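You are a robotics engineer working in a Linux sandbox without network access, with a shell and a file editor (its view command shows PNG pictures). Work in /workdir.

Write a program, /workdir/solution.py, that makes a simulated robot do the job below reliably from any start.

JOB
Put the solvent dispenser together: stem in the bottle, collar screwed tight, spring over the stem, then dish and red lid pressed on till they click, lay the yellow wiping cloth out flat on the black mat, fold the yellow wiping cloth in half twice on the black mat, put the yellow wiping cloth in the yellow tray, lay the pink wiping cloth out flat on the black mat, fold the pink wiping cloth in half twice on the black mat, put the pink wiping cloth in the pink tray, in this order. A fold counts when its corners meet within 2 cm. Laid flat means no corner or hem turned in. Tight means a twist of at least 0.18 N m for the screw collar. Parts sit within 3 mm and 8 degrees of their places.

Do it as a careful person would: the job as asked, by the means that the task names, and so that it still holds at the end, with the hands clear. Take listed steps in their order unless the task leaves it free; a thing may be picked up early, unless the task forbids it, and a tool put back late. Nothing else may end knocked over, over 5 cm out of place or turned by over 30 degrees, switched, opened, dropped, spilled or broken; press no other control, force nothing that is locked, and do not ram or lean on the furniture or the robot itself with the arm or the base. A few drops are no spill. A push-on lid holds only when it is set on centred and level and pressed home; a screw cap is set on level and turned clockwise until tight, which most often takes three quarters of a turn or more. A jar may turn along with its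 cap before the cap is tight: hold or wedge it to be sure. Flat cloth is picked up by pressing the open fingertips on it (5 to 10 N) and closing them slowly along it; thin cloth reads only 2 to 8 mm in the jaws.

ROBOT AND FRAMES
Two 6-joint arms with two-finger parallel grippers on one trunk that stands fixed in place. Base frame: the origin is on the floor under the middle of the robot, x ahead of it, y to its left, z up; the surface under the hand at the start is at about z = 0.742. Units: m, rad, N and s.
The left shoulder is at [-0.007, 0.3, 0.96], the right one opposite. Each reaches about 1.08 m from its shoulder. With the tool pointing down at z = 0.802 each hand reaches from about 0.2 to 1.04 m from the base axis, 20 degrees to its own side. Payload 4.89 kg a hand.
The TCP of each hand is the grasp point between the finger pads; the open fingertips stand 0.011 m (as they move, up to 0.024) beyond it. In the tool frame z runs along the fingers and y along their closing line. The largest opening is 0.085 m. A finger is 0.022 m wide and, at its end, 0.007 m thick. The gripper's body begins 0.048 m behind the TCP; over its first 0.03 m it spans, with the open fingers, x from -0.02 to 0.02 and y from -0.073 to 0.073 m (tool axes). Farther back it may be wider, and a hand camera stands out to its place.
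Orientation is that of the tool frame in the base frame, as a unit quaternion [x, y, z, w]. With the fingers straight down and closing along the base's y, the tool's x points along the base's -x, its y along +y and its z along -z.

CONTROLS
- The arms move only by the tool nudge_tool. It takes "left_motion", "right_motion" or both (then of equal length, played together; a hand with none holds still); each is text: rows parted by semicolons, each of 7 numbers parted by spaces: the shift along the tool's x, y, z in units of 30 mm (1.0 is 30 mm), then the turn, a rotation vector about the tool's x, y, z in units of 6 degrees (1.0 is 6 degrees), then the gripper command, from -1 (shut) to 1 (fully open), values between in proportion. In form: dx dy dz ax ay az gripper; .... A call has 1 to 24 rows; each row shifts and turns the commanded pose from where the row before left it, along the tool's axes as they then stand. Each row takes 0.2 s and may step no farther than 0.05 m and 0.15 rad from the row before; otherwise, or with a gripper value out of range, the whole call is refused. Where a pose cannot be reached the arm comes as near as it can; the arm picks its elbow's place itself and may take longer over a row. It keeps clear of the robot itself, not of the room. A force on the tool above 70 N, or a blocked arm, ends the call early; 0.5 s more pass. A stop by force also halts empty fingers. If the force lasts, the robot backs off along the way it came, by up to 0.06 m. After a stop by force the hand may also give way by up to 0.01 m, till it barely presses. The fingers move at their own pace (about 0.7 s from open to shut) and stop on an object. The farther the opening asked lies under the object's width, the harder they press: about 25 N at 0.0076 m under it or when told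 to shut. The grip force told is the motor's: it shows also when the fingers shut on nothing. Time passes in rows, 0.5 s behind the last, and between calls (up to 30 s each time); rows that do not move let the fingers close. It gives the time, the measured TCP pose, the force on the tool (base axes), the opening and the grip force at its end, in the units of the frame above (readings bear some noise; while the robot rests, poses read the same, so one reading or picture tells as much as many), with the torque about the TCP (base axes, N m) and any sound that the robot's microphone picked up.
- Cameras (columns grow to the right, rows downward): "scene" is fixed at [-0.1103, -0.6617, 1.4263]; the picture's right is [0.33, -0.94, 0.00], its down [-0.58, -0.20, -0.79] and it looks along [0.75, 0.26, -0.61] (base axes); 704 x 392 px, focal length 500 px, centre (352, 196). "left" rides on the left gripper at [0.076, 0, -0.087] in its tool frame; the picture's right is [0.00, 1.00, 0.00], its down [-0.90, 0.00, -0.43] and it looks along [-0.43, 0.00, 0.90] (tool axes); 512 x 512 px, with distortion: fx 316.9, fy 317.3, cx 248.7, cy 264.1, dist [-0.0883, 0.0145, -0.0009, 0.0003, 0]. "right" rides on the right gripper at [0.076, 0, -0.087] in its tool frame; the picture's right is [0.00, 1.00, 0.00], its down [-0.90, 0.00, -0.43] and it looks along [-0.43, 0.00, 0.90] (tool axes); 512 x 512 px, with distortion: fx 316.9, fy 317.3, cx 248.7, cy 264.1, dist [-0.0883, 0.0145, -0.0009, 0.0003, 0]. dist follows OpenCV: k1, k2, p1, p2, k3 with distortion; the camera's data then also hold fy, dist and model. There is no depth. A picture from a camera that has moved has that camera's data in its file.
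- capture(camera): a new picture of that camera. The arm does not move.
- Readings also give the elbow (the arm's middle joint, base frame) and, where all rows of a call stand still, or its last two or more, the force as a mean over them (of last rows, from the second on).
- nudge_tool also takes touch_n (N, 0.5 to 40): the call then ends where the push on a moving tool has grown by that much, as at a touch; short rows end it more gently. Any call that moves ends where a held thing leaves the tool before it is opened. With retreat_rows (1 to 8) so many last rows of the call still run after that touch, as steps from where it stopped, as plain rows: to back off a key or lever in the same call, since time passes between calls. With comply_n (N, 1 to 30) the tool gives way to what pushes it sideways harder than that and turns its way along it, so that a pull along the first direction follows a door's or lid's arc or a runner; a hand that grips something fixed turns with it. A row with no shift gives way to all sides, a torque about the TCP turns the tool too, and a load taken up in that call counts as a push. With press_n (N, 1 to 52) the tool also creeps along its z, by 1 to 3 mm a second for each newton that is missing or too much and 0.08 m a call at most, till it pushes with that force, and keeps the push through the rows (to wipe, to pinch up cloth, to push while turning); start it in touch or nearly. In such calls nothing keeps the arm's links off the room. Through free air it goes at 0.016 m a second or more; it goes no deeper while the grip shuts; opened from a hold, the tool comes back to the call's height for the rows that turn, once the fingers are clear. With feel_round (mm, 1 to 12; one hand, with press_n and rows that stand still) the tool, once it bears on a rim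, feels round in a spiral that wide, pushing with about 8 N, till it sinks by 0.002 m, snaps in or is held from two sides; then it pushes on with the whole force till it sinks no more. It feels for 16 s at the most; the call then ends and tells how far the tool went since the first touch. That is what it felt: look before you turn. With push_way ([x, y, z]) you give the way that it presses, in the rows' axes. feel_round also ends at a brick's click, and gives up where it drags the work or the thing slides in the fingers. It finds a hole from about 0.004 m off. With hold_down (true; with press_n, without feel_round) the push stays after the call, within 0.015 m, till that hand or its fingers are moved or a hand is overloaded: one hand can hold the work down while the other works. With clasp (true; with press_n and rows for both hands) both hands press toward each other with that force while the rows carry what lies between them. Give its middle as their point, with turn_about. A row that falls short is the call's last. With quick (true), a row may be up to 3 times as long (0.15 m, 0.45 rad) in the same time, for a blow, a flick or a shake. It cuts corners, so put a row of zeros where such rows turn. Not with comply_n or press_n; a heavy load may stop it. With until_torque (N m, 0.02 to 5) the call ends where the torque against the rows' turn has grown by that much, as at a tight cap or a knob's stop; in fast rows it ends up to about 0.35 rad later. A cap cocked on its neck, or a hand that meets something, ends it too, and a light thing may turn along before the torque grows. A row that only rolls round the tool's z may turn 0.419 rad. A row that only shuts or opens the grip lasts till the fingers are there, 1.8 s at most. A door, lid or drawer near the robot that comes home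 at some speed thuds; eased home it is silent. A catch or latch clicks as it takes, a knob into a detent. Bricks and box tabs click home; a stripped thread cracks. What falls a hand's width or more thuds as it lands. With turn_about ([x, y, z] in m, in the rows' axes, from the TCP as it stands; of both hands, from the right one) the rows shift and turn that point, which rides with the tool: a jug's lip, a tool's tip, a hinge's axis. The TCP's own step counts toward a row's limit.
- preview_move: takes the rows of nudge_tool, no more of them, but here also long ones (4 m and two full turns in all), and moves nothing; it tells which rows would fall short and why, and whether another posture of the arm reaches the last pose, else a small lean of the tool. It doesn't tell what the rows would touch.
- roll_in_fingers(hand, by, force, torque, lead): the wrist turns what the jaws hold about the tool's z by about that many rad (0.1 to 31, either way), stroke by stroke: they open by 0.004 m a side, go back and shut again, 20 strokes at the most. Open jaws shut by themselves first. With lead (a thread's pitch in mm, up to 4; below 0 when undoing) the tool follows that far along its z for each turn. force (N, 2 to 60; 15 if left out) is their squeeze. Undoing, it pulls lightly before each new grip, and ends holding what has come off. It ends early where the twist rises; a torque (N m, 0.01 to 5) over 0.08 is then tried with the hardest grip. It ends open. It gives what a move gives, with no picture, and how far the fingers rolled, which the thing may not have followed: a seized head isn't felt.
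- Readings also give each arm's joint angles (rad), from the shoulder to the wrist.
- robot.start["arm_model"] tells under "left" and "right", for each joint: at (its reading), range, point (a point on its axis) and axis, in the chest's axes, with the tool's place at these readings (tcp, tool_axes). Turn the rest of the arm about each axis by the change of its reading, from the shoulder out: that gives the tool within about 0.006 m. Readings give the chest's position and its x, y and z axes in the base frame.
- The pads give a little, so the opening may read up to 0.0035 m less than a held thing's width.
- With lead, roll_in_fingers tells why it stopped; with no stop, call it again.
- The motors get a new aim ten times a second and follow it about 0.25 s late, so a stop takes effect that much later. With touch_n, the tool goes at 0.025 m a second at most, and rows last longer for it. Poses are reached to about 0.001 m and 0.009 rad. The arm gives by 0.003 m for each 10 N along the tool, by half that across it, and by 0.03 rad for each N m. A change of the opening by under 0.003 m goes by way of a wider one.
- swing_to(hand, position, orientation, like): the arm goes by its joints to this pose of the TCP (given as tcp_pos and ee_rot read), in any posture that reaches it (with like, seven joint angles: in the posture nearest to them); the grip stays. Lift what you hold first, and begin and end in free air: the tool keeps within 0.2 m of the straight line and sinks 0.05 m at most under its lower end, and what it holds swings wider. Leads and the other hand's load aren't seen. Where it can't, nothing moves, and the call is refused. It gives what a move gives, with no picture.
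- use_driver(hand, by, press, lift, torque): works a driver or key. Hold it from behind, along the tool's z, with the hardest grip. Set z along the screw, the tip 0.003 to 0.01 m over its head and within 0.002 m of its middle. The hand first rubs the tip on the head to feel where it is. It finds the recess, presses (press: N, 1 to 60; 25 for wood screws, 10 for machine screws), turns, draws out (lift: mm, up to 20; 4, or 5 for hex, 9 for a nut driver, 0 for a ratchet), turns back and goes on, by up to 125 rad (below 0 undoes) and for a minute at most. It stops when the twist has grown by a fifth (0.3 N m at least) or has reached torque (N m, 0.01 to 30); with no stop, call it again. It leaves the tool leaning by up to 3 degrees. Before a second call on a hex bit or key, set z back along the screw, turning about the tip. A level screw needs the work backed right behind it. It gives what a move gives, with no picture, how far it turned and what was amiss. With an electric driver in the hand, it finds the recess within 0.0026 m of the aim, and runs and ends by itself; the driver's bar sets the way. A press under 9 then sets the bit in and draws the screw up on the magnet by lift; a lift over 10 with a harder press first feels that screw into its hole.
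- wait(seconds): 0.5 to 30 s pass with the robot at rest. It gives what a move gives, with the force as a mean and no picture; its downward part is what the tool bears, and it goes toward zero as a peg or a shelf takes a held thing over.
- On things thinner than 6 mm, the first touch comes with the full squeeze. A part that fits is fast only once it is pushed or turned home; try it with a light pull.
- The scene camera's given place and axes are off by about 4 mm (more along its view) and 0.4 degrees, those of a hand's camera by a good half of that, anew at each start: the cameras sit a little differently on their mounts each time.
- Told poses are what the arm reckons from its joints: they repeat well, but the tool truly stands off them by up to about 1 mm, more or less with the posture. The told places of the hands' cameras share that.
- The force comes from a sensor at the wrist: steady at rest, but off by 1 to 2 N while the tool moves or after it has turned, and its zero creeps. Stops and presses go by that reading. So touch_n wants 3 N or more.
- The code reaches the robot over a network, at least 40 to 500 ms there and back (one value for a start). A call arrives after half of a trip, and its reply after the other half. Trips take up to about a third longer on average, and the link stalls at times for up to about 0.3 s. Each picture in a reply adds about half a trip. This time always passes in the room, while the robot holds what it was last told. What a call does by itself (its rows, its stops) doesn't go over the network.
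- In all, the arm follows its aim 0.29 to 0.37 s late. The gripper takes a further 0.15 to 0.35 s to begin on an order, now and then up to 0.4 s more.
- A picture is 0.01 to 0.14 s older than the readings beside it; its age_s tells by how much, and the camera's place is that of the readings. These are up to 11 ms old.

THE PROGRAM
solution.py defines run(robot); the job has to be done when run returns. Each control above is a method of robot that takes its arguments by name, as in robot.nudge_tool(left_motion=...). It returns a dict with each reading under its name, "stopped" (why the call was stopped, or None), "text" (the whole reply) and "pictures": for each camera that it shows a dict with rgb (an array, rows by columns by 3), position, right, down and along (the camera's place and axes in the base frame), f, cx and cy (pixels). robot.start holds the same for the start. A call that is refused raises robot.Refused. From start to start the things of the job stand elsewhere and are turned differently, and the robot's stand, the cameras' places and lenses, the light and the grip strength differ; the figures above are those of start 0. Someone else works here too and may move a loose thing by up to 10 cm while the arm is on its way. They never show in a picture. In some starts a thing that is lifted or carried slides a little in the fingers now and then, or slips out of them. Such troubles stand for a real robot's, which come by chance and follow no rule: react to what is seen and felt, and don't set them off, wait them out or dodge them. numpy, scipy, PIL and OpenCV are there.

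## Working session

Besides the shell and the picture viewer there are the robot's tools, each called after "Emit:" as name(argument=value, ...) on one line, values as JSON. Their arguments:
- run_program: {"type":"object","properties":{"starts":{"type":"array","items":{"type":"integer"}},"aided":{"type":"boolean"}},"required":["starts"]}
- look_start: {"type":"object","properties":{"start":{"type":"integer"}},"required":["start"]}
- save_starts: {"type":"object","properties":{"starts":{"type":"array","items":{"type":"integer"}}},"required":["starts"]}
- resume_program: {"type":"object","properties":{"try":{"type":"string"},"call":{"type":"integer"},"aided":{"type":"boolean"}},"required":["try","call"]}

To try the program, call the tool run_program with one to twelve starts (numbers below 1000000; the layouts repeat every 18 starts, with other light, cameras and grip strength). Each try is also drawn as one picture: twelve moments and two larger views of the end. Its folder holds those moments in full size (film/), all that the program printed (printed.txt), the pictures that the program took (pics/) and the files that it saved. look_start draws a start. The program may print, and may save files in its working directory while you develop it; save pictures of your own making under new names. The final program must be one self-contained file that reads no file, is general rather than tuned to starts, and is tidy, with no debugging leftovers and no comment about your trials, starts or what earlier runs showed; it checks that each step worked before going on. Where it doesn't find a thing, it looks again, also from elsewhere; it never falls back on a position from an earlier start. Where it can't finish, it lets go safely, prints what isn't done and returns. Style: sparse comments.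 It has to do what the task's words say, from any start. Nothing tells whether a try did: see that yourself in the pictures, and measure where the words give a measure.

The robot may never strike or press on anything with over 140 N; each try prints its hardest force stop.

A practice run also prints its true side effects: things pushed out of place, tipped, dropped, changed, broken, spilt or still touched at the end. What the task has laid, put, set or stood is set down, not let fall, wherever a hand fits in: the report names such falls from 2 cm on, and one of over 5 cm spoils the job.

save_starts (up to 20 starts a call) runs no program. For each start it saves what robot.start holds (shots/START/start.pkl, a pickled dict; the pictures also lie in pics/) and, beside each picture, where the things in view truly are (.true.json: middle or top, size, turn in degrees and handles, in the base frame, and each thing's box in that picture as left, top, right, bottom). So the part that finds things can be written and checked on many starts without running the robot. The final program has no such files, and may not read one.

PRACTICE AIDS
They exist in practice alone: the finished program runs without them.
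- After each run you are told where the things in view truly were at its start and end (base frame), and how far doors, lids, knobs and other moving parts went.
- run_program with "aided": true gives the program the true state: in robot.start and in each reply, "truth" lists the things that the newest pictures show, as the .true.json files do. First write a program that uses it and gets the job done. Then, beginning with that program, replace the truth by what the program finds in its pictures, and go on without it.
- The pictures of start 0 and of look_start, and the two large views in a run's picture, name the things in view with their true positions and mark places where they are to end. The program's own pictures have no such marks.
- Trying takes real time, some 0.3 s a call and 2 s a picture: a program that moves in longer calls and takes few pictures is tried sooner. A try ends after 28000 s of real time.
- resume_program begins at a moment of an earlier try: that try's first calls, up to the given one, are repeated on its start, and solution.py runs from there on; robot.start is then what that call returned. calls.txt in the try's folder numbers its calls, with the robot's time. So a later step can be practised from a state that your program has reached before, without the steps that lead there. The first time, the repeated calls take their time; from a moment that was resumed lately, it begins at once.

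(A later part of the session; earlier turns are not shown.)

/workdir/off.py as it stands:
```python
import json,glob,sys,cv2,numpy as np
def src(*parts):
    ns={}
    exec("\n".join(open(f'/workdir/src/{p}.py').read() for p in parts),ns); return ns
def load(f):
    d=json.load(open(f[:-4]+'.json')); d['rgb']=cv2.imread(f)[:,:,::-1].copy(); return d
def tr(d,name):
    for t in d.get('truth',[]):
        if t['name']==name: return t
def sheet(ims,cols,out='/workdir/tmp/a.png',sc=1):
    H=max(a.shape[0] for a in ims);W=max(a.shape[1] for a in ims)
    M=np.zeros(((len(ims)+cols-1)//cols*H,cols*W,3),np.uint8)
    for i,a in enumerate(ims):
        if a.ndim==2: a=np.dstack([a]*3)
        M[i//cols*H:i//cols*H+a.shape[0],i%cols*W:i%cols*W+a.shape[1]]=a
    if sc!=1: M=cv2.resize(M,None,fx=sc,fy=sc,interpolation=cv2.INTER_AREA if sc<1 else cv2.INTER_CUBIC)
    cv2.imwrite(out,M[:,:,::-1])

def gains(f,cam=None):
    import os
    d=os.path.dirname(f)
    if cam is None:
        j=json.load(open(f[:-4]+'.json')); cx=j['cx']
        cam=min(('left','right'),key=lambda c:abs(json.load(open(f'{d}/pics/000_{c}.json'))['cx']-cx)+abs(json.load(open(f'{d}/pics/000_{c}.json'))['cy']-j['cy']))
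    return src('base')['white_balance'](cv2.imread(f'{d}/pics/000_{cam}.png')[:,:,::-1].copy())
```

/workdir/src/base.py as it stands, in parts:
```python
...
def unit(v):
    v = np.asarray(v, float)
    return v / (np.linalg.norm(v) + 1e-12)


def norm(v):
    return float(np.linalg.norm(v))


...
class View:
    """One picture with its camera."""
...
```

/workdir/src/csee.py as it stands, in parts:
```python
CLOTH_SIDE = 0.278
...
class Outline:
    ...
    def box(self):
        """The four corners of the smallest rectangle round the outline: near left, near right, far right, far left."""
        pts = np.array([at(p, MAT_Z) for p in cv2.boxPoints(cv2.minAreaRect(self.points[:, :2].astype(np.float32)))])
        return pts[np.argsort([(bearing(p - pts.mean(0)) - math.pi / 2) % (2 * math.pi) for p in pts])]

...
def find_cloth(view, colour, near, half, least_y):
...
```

```bash
cd /workdir && grep -h "out of reach" runs/018*/trace.txt runs/014*/trace.txt runs/022*/trace.txt | grep -v " r n.*left hand" | cut -c1-75,110-400 | head -14; sed -n 52,60p runs/018_start373/trace.txt | cut -c1-170; grep -B2 -A1 "out of reach" runs/018_start337/trace.txt | cut -c1-130; grep -h "out of reach" runs/018_start337/calls.txt | head -2 | cut -c1-600
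```

```text
154.3 l n9 [0.6375, -0.3642, 0.7685] [-1.2, 0.2, 0.06] F [-1.2, -0.2, 2.6]   ['left hand out of reach, approached as far as the arm can: row 4 (row 4: joint 3 ']
155.7 l n5 [0.6369, -0.3635, 0.7994] [-1.2, 0.2, 0.06] F [0.3, 0.2, 0.2] Tzout of reach, approached as far as the arm can: row 2 (row 2: joint 3 ']
114.6 l n9 [0.6885, -0.367, 0.7695] [-1.22, 0.36, 0.1] F [-0.3, -0.1, 0.7] }  ['left hand out of reach, approached as far as the arm can: row 6 (row 6: joint 3 ']
115.9 l n5 [0.688, -0.3666, 0.8016] [-1.22, 0.35, 0.11] F [0.0, 0.5, -0.5] d out of reach, approached as far as the arm can: row 2 (row 2: joint 3 ']
130.5 l n9 [0.7148, -0.3011, 0.7683] [-1.21, 0.2, 0.07] F [-1.0, -0.7, 2.0] 4}  ['left hand out of reach, approached as far as the arm can: row 6 (row 6: joint 3 ']
131.7 l n5 [0.7149, -0.3, 0.7985] [-1.21, 0.2, 0.07] F [0.0, -0.5, -1.1] Tzout of reach, approached as far as the arm can: row 2 (row 2: joint 3 ']
128.9 l n9 [0.6663, -0.3715, 0.7688] [-1.21, 0.31, 0.08] F [-0.7, 0.0, 2.5] 4}  ['left hand out of reach, approached as far as the arm can: row 6 (row 6: joint 3 ']
130.2 l n5 [0.6666, -0.3704, 0.7874] [-1.22, 0.3, 0.09] F [0.1, -0.4, -0.4] out of reach, approached as far as the arm can: row 2 (row 2: joint 3 ']
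113.3 l n9 [0.7215, -0.3116, 0.7689] [-1.21, 0.25, 0.1] F [-1.0, -0.2, 0.6]4}  ['left hand out of reach, approached as far as the arm can: row 6 (row 6: joint 3 ']
114.5 l n5 [0.721, -0.3104, 0.7885] [-1.21, 0.25, 0.08] F [-0.1, 0.0, -0.5]nd out of reach, approached as far as the arm can: row 2 (row 2: joint 3 ']
117.7 l n9 [0.6948, -0.3046, 0.7689] [-1.21, 0.15, 0.05] F [-1.2, -0.6, 3.5 4}  ['left hand out of reach, approached as far as the arm can: row 4 (row 4: joint 3 ']
118.8 l n5 [0.6953, -0.3033, 0.7763] [-1.21, 0.15, 0.05] F [-0.1, -0.3, -0.and out of reach, approached as far as the arm can: row 1 (row 1: joint 3 ']
103.7 l n7 [0.4706, -0.4184, 0.7682] [0.6, -0.21, -0.01] F [0.8, 0.7, 9.2] : 7}  ['left hand out of reach, approached as far as the arm can: row 6 (row 6: joint 3 ']
132.4 l n9 [0.6656, -0.3725, 0.7693] [-1.21, 0.31, 0.08] F [-0.8, -0.6, 1.3 4}  ['left hand out of reach, approached as far as the arm can: row 6 (row 6: joint 3 ']
93.7 l n7 [0.4721, -0.4092, 0.7678] [-0.98, 0.06, -0.01] F [-1.6, -3.4, 6.0] Tz 0.02 gap 0.0035 5.2 {'press_n': 7}  
93.7 r n7 [0.6034, -0.6077, 0.7678] [2.16, -0.0, 0.0] F [-4.3, -0.5, 7.1] Tz 0.01 gap 0.0025 16.7 {'press_n': 7}  
94.8 l n1 [0.4723, -0.4081, 0.7756] [-0.98, 0.05, -0.0] F [0.5, 0.2, -0.4] Tz -0.01 gap 0.0013 0.0   
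94.8 r n1 [0.6045, -0.6065, 0.7761] [2.16, -0.0, -0.0] F [-0.2, 0.4, -0.4] Tz -0.05 gap 0.002 15.5   
96.0 l n9 [0.4786, -0.4014, 0.8012] [-1.04, 0.05, 0.0] F [-0.3, 0.4, -0.5] Tz 0.0 gap 0.0 18.0   the held thing left the tool; the commanded  
96.0 r n9 [0.6009, -0.6054, 0.8013] [2.11, -0.0, -0.0] F [0.4, -0.5, 0.5] Tz -0.02 gap 0.002 15.4   the held thing left the tool; the commanded  
98.7 l n9 [0.4648, -0.3799, 0.7993] [-1.03, 0.05, 0.0] F [0.3, -0.1, -0.2] Tz 0.0 gap 0.0 17.3 {'touch_n': 3}  
98.7 r n9 [0.6141, -0.6272, 0.8003] [2.11, -0.01, -0.0] F [0.0, 0.7, -0.2] Tz -0.01 gap 0.002 15.9 {'touch_n': 3}  
104.2 l n23 [0.4454, -0.3413, 0.7696] [-1.57, 0.0, 0.0] F [1.0, 0.5, -0.8] Tz 0.03 gap 0.0 17.4   
112.7 l n2 [0.6608, -0.3678, 0.7702] [-1.22, 0.35, 0.1] F [0.1, 0.3, 0.7] Tz 0.01 gap 0.0 24.0 {'touch_n': 8}  the force on the to
112.7 r n2 [0.6728, -0.5905, 0.7687] [1.2, -0.0, -0.0] F [0.3, 0.2, -0.3] Tz 0.0 gap 0.0 16.7 {'touch_n': 8}  the force on the too
114.6 l n9 [0.6885, -0.367, 0.7695] [-1.22, 0.36, 0.1] F [-0.3, -0.1, 0.7] Tz 0.01 gap 0.0 24.1 {'press_n': 4}  ['left hand out of
114.6 r n9 [0.7033, -0.5904, 0.7674] [1.2, -0.0, -0.0] F [-2.4, 0.2, 3.1] Tz -0.03 gap 0.0 16.7 {'press_n': 4}  ['left hand out of
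115.9 l n5 [0.688, -0.3666, 0.8016] [-1.22, 0.35, 0.11] F [0.0, 0.5, -0.5] Tz -0.02 gap 0.0 24.4   ['left hand out of reach, appro
115.9 r n5 [0.7038, -0.591, 0.8207] [1.2, -0.0, -0.0] F [0.1, 0.6, -0.8] Tz -0.01 gap 0.0 16.5   ['left hand out of reach, approac
120.5 l n14 [0.4533, 0.151, 1.0004] [-1.1, 0.3, -0.0] F [-0.4, -0.5, -0.4] Tz 0.01 gap 0.0848 0.1   
```

```bash
cd /workdir && cat > z9.py <<'E'
from off import *
ns=src('base','see','csee'); globals().update(ns)
def quad(o):
    b=o.box(); m=b.mean(0); a,c=unit(b[0]-b[1]),unit(b[3]-b[0])
    return np.array([o.points[np.argmax(o.points@(i*a+j*c))] for i,j in ((1,-1),(-1,-1),(-1,1),(1,1))])
def dent(o,q):
    return max(cv2.pointPolygonTest(q[:,:2].astype(np.float32),tuple(map(float,p[:2])),True) for p in o.points[::3])
for tag in sys.argv[2:]:
  for f in sorted(glob.glob('runs/%s*/s*_%s.png'%(sys.argv[1],tag))):
    d=load(f)
    try: g=gains(f,'right')
    except: g=1.0
    v=View(d,g)
    mat=np.array(tr(d,'black mat')['top'])
    t=min([t for t in d['truth'] if 'cloth' in t['name']],key=lambda t:norm(np.array(t['centre'])-mat))
    if tag!='fold1' and tag!='fold2' and t['lies_open']<.9: continue
    o=find_cloth(v,t['name'].split()[0],mat,.3,mat[1]-.19)
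    q=quad(o); C=np.array(t['own_corners'])
    s=[round(1000*norm(q[k]-q[(k+1)%4])) for k in range(4)]
    extra=''
    if tag=='fold1':
        i=np.argsort(-C[:,1]); extra=[(np.round(1000*((C[a]-C[b])*np.sign(C[a,2]-C[b,2]))[:2])).tolist() for a,b in (i[:2],i[2:])]
    b=o.box()
    print(f[5:17],tag,t['lies_open'],'a%.3f'%(o.area/CLOTH_SIDE**2),'near,right,far,left',s,'box',[round(1000*norm(b[k]-b[k+1])) for k in (0,1)],'dent %.0f'%(1000*dent(o,q)),extra)
E
python3 z9.py 018 lay wiped fold1; python3 z9.py 02 fold2
```

```text
018_start319 lay 0.95 a0.942 near,right,far,left [242, 258, 269, 269] box [281, 274] dent 1 
018_start337 lay 0.96 a0.928 near,right,far,left [259, 266, 266, 275] box [277, 278] dent 14 
018_start342 lay 0.95 a0.930 near,right,far,left [265, 259, 274, 258] box [279, 276] dent 11 
018_start355 lay 0.96 a0.952 near,right,far,left [276, 264, 261, 261] box [279, 277] dent 2 
018_start360 lay 0.91 a0.917 near,right,far,left [281, 252, 262, 259] box [284, 264] dent 5 
018_start378 lay 0.96 a0.958 near,right,far,left [252, 271, 272, 267] box [282, 279] dent 3 
018_start396 lay 0.97 a0.982 near,right,far,left [271, 275, 262, 280] box [283, 283] dent 19 
018_start409 lay 0.96 a0.970 near,right,far,left [267, 272, 258, 268] box [281, 279] dent 1 
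018_start319 wiped 0.99 a0.975 near,right,far,left [255, 273, 271, 267] box [281, 279] dent 1 
018_start337 wiped 1.0 a0.975 near,right,far,left [273, 271, 269, 276] box [278, 281] dent 6 
018_start342 wiped 1.0 a0.979 near,right,far,left [273, 271, 250, 271] box [283, 279] dent 3 
018_start355 wiped 0.99 a0.984 near,right,far,left [276, 273, 263, 270] box [282, 280] dent 4 
018_start360 wiped 0.99 a0.978 near,right,far,left [269, 270, 266, 270] box [286, 277] dent 5 
018_start378 wiped 0.98 a0.977 near,right,far,left [262, 274, 273, 260] box [281, 282] dent 2 
018_start409 wiped 0.99 a0.989 near,right,far,left [274, 278, 262, 270] box [282, 283] dent 5 
018_start319 fold1 0.5 a0.501 near,right,far,left [267, 125, 282, 135] box [286, 145] dent 2 [[-7.0, -3.0], [12.0, -26.0]]
018_start337 fold1 0.5 a0.491 near,right,far,left [277, 115, 283, 133] box [286, 141] dent 3 [[4.0, -9.0], [17.0, -11.0]]
018_start342 fold1 0.52 a0.510 near,right,far,left [281, 133, 278, 137] box [285, 143] dent 1 [[20.0, 5.0], [-1.0, 9.0]]
018_start355 fold1 0.55 a0.551 near,right,far,left [281, 137, 273, 149] box [287, 157] dent 0 [[-32.0, 10.0], [-0.0, 0.0]]
018_start360 fold1 0.51 a0.526 near,right,far,left [283, 140, 277, 138] box [286, 147] dent -0 [[-0.0, -1.0], [4.0, -1.0]]
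018_start378 fold1 0.51 a0.508 near,right,far,left [277, 136, 279, 139] box [284, 144] dent 4 [[4.0, 12.0], [-1.0, 5.0]]
018_start391 fold1 0.51 a0.512 near,right,far,left [268, 124, 292, 130] box [294, 150] dent 6 [[-10.0, 10.0], [-26.0, -23.0]]
018_start396 fold1 0.5 a0.522 near,right,far,left [283, 137, 279, 140] box [287, 146] dent 2 [[2.0, -3.0], [2.0, 4.0]]
018_start409 fold1 0.53 a0.519 near,right,far,left [282, 140, 278, 140] box [284, 144] dent 1 [[5.0, -6.0], [7.0, 0.0]]
020_start396 fold2 0.33 a0.336 near,right,far,left [143, 153, 203, 141] box [208, 172] dent 1 
021_start396 fold2 0.26 a0.266 near,right,far,left [139, 141, 141, 139] box [145, 146] dent 0 
022_start396 fold2 0.27 a0.270 near,right,far,left [139, 141, 143, 138] box [147, 147] dent 0 
023_start396 fold2 0.27 a0.270 near,right,far,left [138, 141, 141, 139] box [146, 147] dent -1 
024_start396 fold2 0.27 a0.272 near,right,far,left [138, 143, 141, 141] box [146, 148] dent -0 [ WARN:0@0.248] global loadsave.cpp:275 findDecoder imread_('runs/020_start396/pics/000_right.png'): can't open/read file: check file path/integrity
[ WARN:0@0.329] global loadsave.cpp:275 findDecoder imread_('runs/021_start396/pics/000_right.png'): can't open/read file: check file path/integrity
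[ WARN:0@0.404] global loadsave.cpp:275 findDecoder imread_('runs/022_start396/pics/000_right.png'): can't open/read file: check file path/integrity
[ WARN:0@0.476] global loadsave.cpp:275 findDecoder imread_('runs/023_start396/pics/000_right.png'): can't open/read file: check file path/integrity
[ WARN:0@0.550] global loadsave.cpp:275 findDecoder imread_('runs/024_start396/pics/000_right.png'): can't open/read file: check file path/integrity
```

```bash
cd /workdir && tail -32 runs/021_start396/solution.py; tail -12 runs/021_start396/trace.txt | cut -c1-150; python3 - <<'E'
import json,glob
for n in range(18):
    f=glob.glob(f'shots/{n}/pics/*scene*.true.json')[0]; T=json.load(open(f))
    T=T if isinstance(T,list) else T.get('things',T)
    m=[t for t in T if t['name']=='black mat'][0]
    print(n,m.get('yaw'),[(t['name'][:4],[round(a-b,3) for a,b in zip(t['top'][:2],m['top'])],t['yaw']) for t in T if 'tray' in t['name'] and 'top' in t])
E
```

```text
    rig.move("right", *[on_arc(a) for a in np.radians((20, 40, 60, 80, 100))]); peek()
    rig.move("right", *[on_arc(a) for a in np.radians((120, 140, 160, 170, 180))]); peek()
    p, R = rig.pose("right")
    log("gap", rig.gap("right"), ctruth(rig, colour)["own_corners"])
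    w = 0.03
    y = R[:, 1] * np.sign(R[:, 1] @ way)
    rig.move("right", *[(p + (way + UP * 2 * abs(y[2])) * w / 2 * k, R, w * k) for k in (0.25, 0.5, 0.75, 1, 1)]); peek()
    p, R = rig.pose("right")
    rig.move("right", (p + way * 0.045, R), (p + way * 0.05 + UP * 0.08, R), step=0.012)
    o = c.look_down(mat + vec(0, 0.05, 0), 0.97)
    draw(rig, colour, o, "fold2")
    if o.area > 0.33 * CLOTH_SIDE ** 2: return
    tray = find_tray(rig.shot and rig.look("right"), colour, mat + vec(0.05, -0.29, 0))
    tr = truth(robot.capture(camera="scene"), colour + " tray")
    log("tray", tray, tr)
    middle, skew = np.array(tr["top"]), math.radians(tr["yaw"] + 90)
    nl, nr, fr, fl = o.box()
    way = unit(nl + fl - nr - fr)
    yaw = bearing(way) - math.pi / 2
    t = P["travel2"]
    scoop(c, "right", (nr + fr) / 2, way, yaw, t, 0.25, 0.25, t, 8)
    tip = c.tip("right")
    side = heading(skew - math.pi / 2)
    end = at(middle + side * (0.0695 - t + 0.006), 0.744)
    R = down(skew)
    h = P["carry"]
    rig.move("right", *[(q + UP * TIP, R) for q in (tip + UP * 0.04, at(tip - way * 0.02, MAT_Z + h))], step=0.03)
    scene(rig, colour, "hang")
    rig.move("right", *[(q + UP * TIP, R) for q in (at(end - side * 0.11, MAT_Z + h), end - side * 0.05 + UP * 0.06, end + side * 0.004 + UP * 0.03, end + UP * 0.012)], step=0.03)
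    c.let_go({"right": side * 0.014}, 0.03)
    rig.move("right", (at(middle, 0.95), down(0, -0.2), GAP_MAX))
    draw(rig, colour, find_cloth(rig.look("right"), colour, middle, 0.15, -9), "end")
206.6 r n11 [0.5954, -0.2538, 0.8722] [0.0, 0.0, -0.5] F [-3.0, -0.6, -1.4] Tz 0.16 gap 0.0297 0.0   
208.9 l n7 [0.4496, 0.15, 0.9997] [-1.1, 0.3, -0.0] F [2.0, 1.0, -0.3] Tz -0.09 gap 0.0851 0.0   
208.9 r n7 [0.6103, -0.3853, 0.9701] [0.0, -0.2, -0.0] F [-0.7, -0.4, -1.2] Tz -0.05 gap 0.0851 0.1   
211.7 r n6 [0.5969, -0.4295, 0.785] [0.01, 0.0, 0.25] F [0.0, -0.5, 0.0] Tz 0.0 gap 0.04 0.1   
213.4 r n4 [0.5969, -0.4297, 0.7705] [0.02, -0.0, 0.25] F [0.4, 0.9, 1.1] Tz 0.01 gap 0.04 0.1 {'touch_n': 5}  the force on the tool changed by as muc
215.4 r n6 [0.5975, -0.4218, 0.7694] [0.02, 0.0, 0.24] F [-0.6, -5.1, 4.8] Tz -0.01 gap 0.0205 2.0 {'press_n': 8}  
217.2 r n5 [0.597, -0.4094, 0.7699] [0.02, 0.0, 0.25] F [0.5, -3.7, 8.7] Tz -0.04 gap 0.0032 37.8 {'press_n': 8}  
219.2 r n6 [0.5963, -0.4231, 0.8924] [0.0, -0.0, 0.01] F [-0.8, -0.3, -1.1] Tz -0.04 gap 0.0023 37.6   
223.8 r n18 [0.7666, -0.7621, 0.7807] [0.0, 0.0, -0.0] F [-0.8, -0.5, -0.4] Tz -0.01 gap 0.0023 37.9   
225.8 r n6 [0.7664, -0.7783, 0.7802] [0.0, 0.0, 0.0] F [-0.8, 0.3, -0.6] Tz -0.02 gap 0.0299 0.0   
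227.4 r n4 [0.7667, -0.7778, 0.9298] [0.0, 0.0, -0.0] F [-0.6, -0.3, -1.4] Tz -0.04 gap 0.0299 0.0   
229.2 r n2 [0.7658, -0.7269, 0.9508] [0.0, -0.2, -0.0] F [-1.2, -0.3, -1.1] Tz -0.04 gap 0.0851 0.1   
0 -90.0 [('yell', [-0.083, -0.294], -86.0), ('pink', [0.166, -0.292], -90.0)]
1 -90.0 [('yell', [-0.07, -0.288], -98.0), ('pink', [0.149, -0.298], -89.0)]
2 -90.0 [('yell', [-0.069, -0.293], -96.0), ('pink', [0.179, -0.287], -83.0)]
3 -90.0 [('yell', [-0.074, -0.288], -96.0), ('pink', [0.152, -0.286], -93.0)]
4 -90.0 [('yell', [-0.065, -0.295], -88.0), ('pink', [0.192, -0.289], -82.0)]
5 -90.0 [('yell', [-0.075, -0.287], -96.0), ('pink', [0.154, -0.281], -91.0)]
6 -90.0 [('yell', [-0.083, -0.29], -92.0), ('pink', [0.179, -0.291], -81.0)]
7 -90.0 [('yell', [-0.084, -0.295], -90.0), ('pink', [0.147, -0.3], -86.0)]
8 -90.0 [('yell', [-0.07, -0.308], -90.0), ('pink', [0.176, -0.296], -94.0)]
9 -90.0 [('yell', [-0.071, -0.288], -88.0), ('pink', [0.151, -0.29], -82.0)]
10 -90.0 [('yell', [-0.065, -0.29], -90.0), ('pink', [0.165, -0.297], -90.0)]
11 -90.0 [('yell', [-0.079, -0.292], -92.0), ('pink', [0.201, -0.301], -89.0)]
12 -90.0 [('yell', [-0.066, -0.286], -86.0), ('pink', [0.203, -0.299], -84.0)]
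13 -90.0 [('yell', [-0.065, -0.286], -93.0), ('pink', [0.181, -0.293], -83.0)]
14 -90.0 [('yell', [-0.077, -0.295], -88.0), ('pink', [0.19, -0.308], -90.0)]
15 -90.0 [('yell', [-0.065, -0.29], -90.0), ('pink', [0.15, -0.29], -90.0)]
16 -90.0 [('yell', [-0.06, -0.304], -93.0), ('pink', [0.187, -0.293], -92.0)]
17 -90.0 [('yell', [-0.066, -0.29], -93.0), ('pink', [0.172, -0.291], -82.0)]
```

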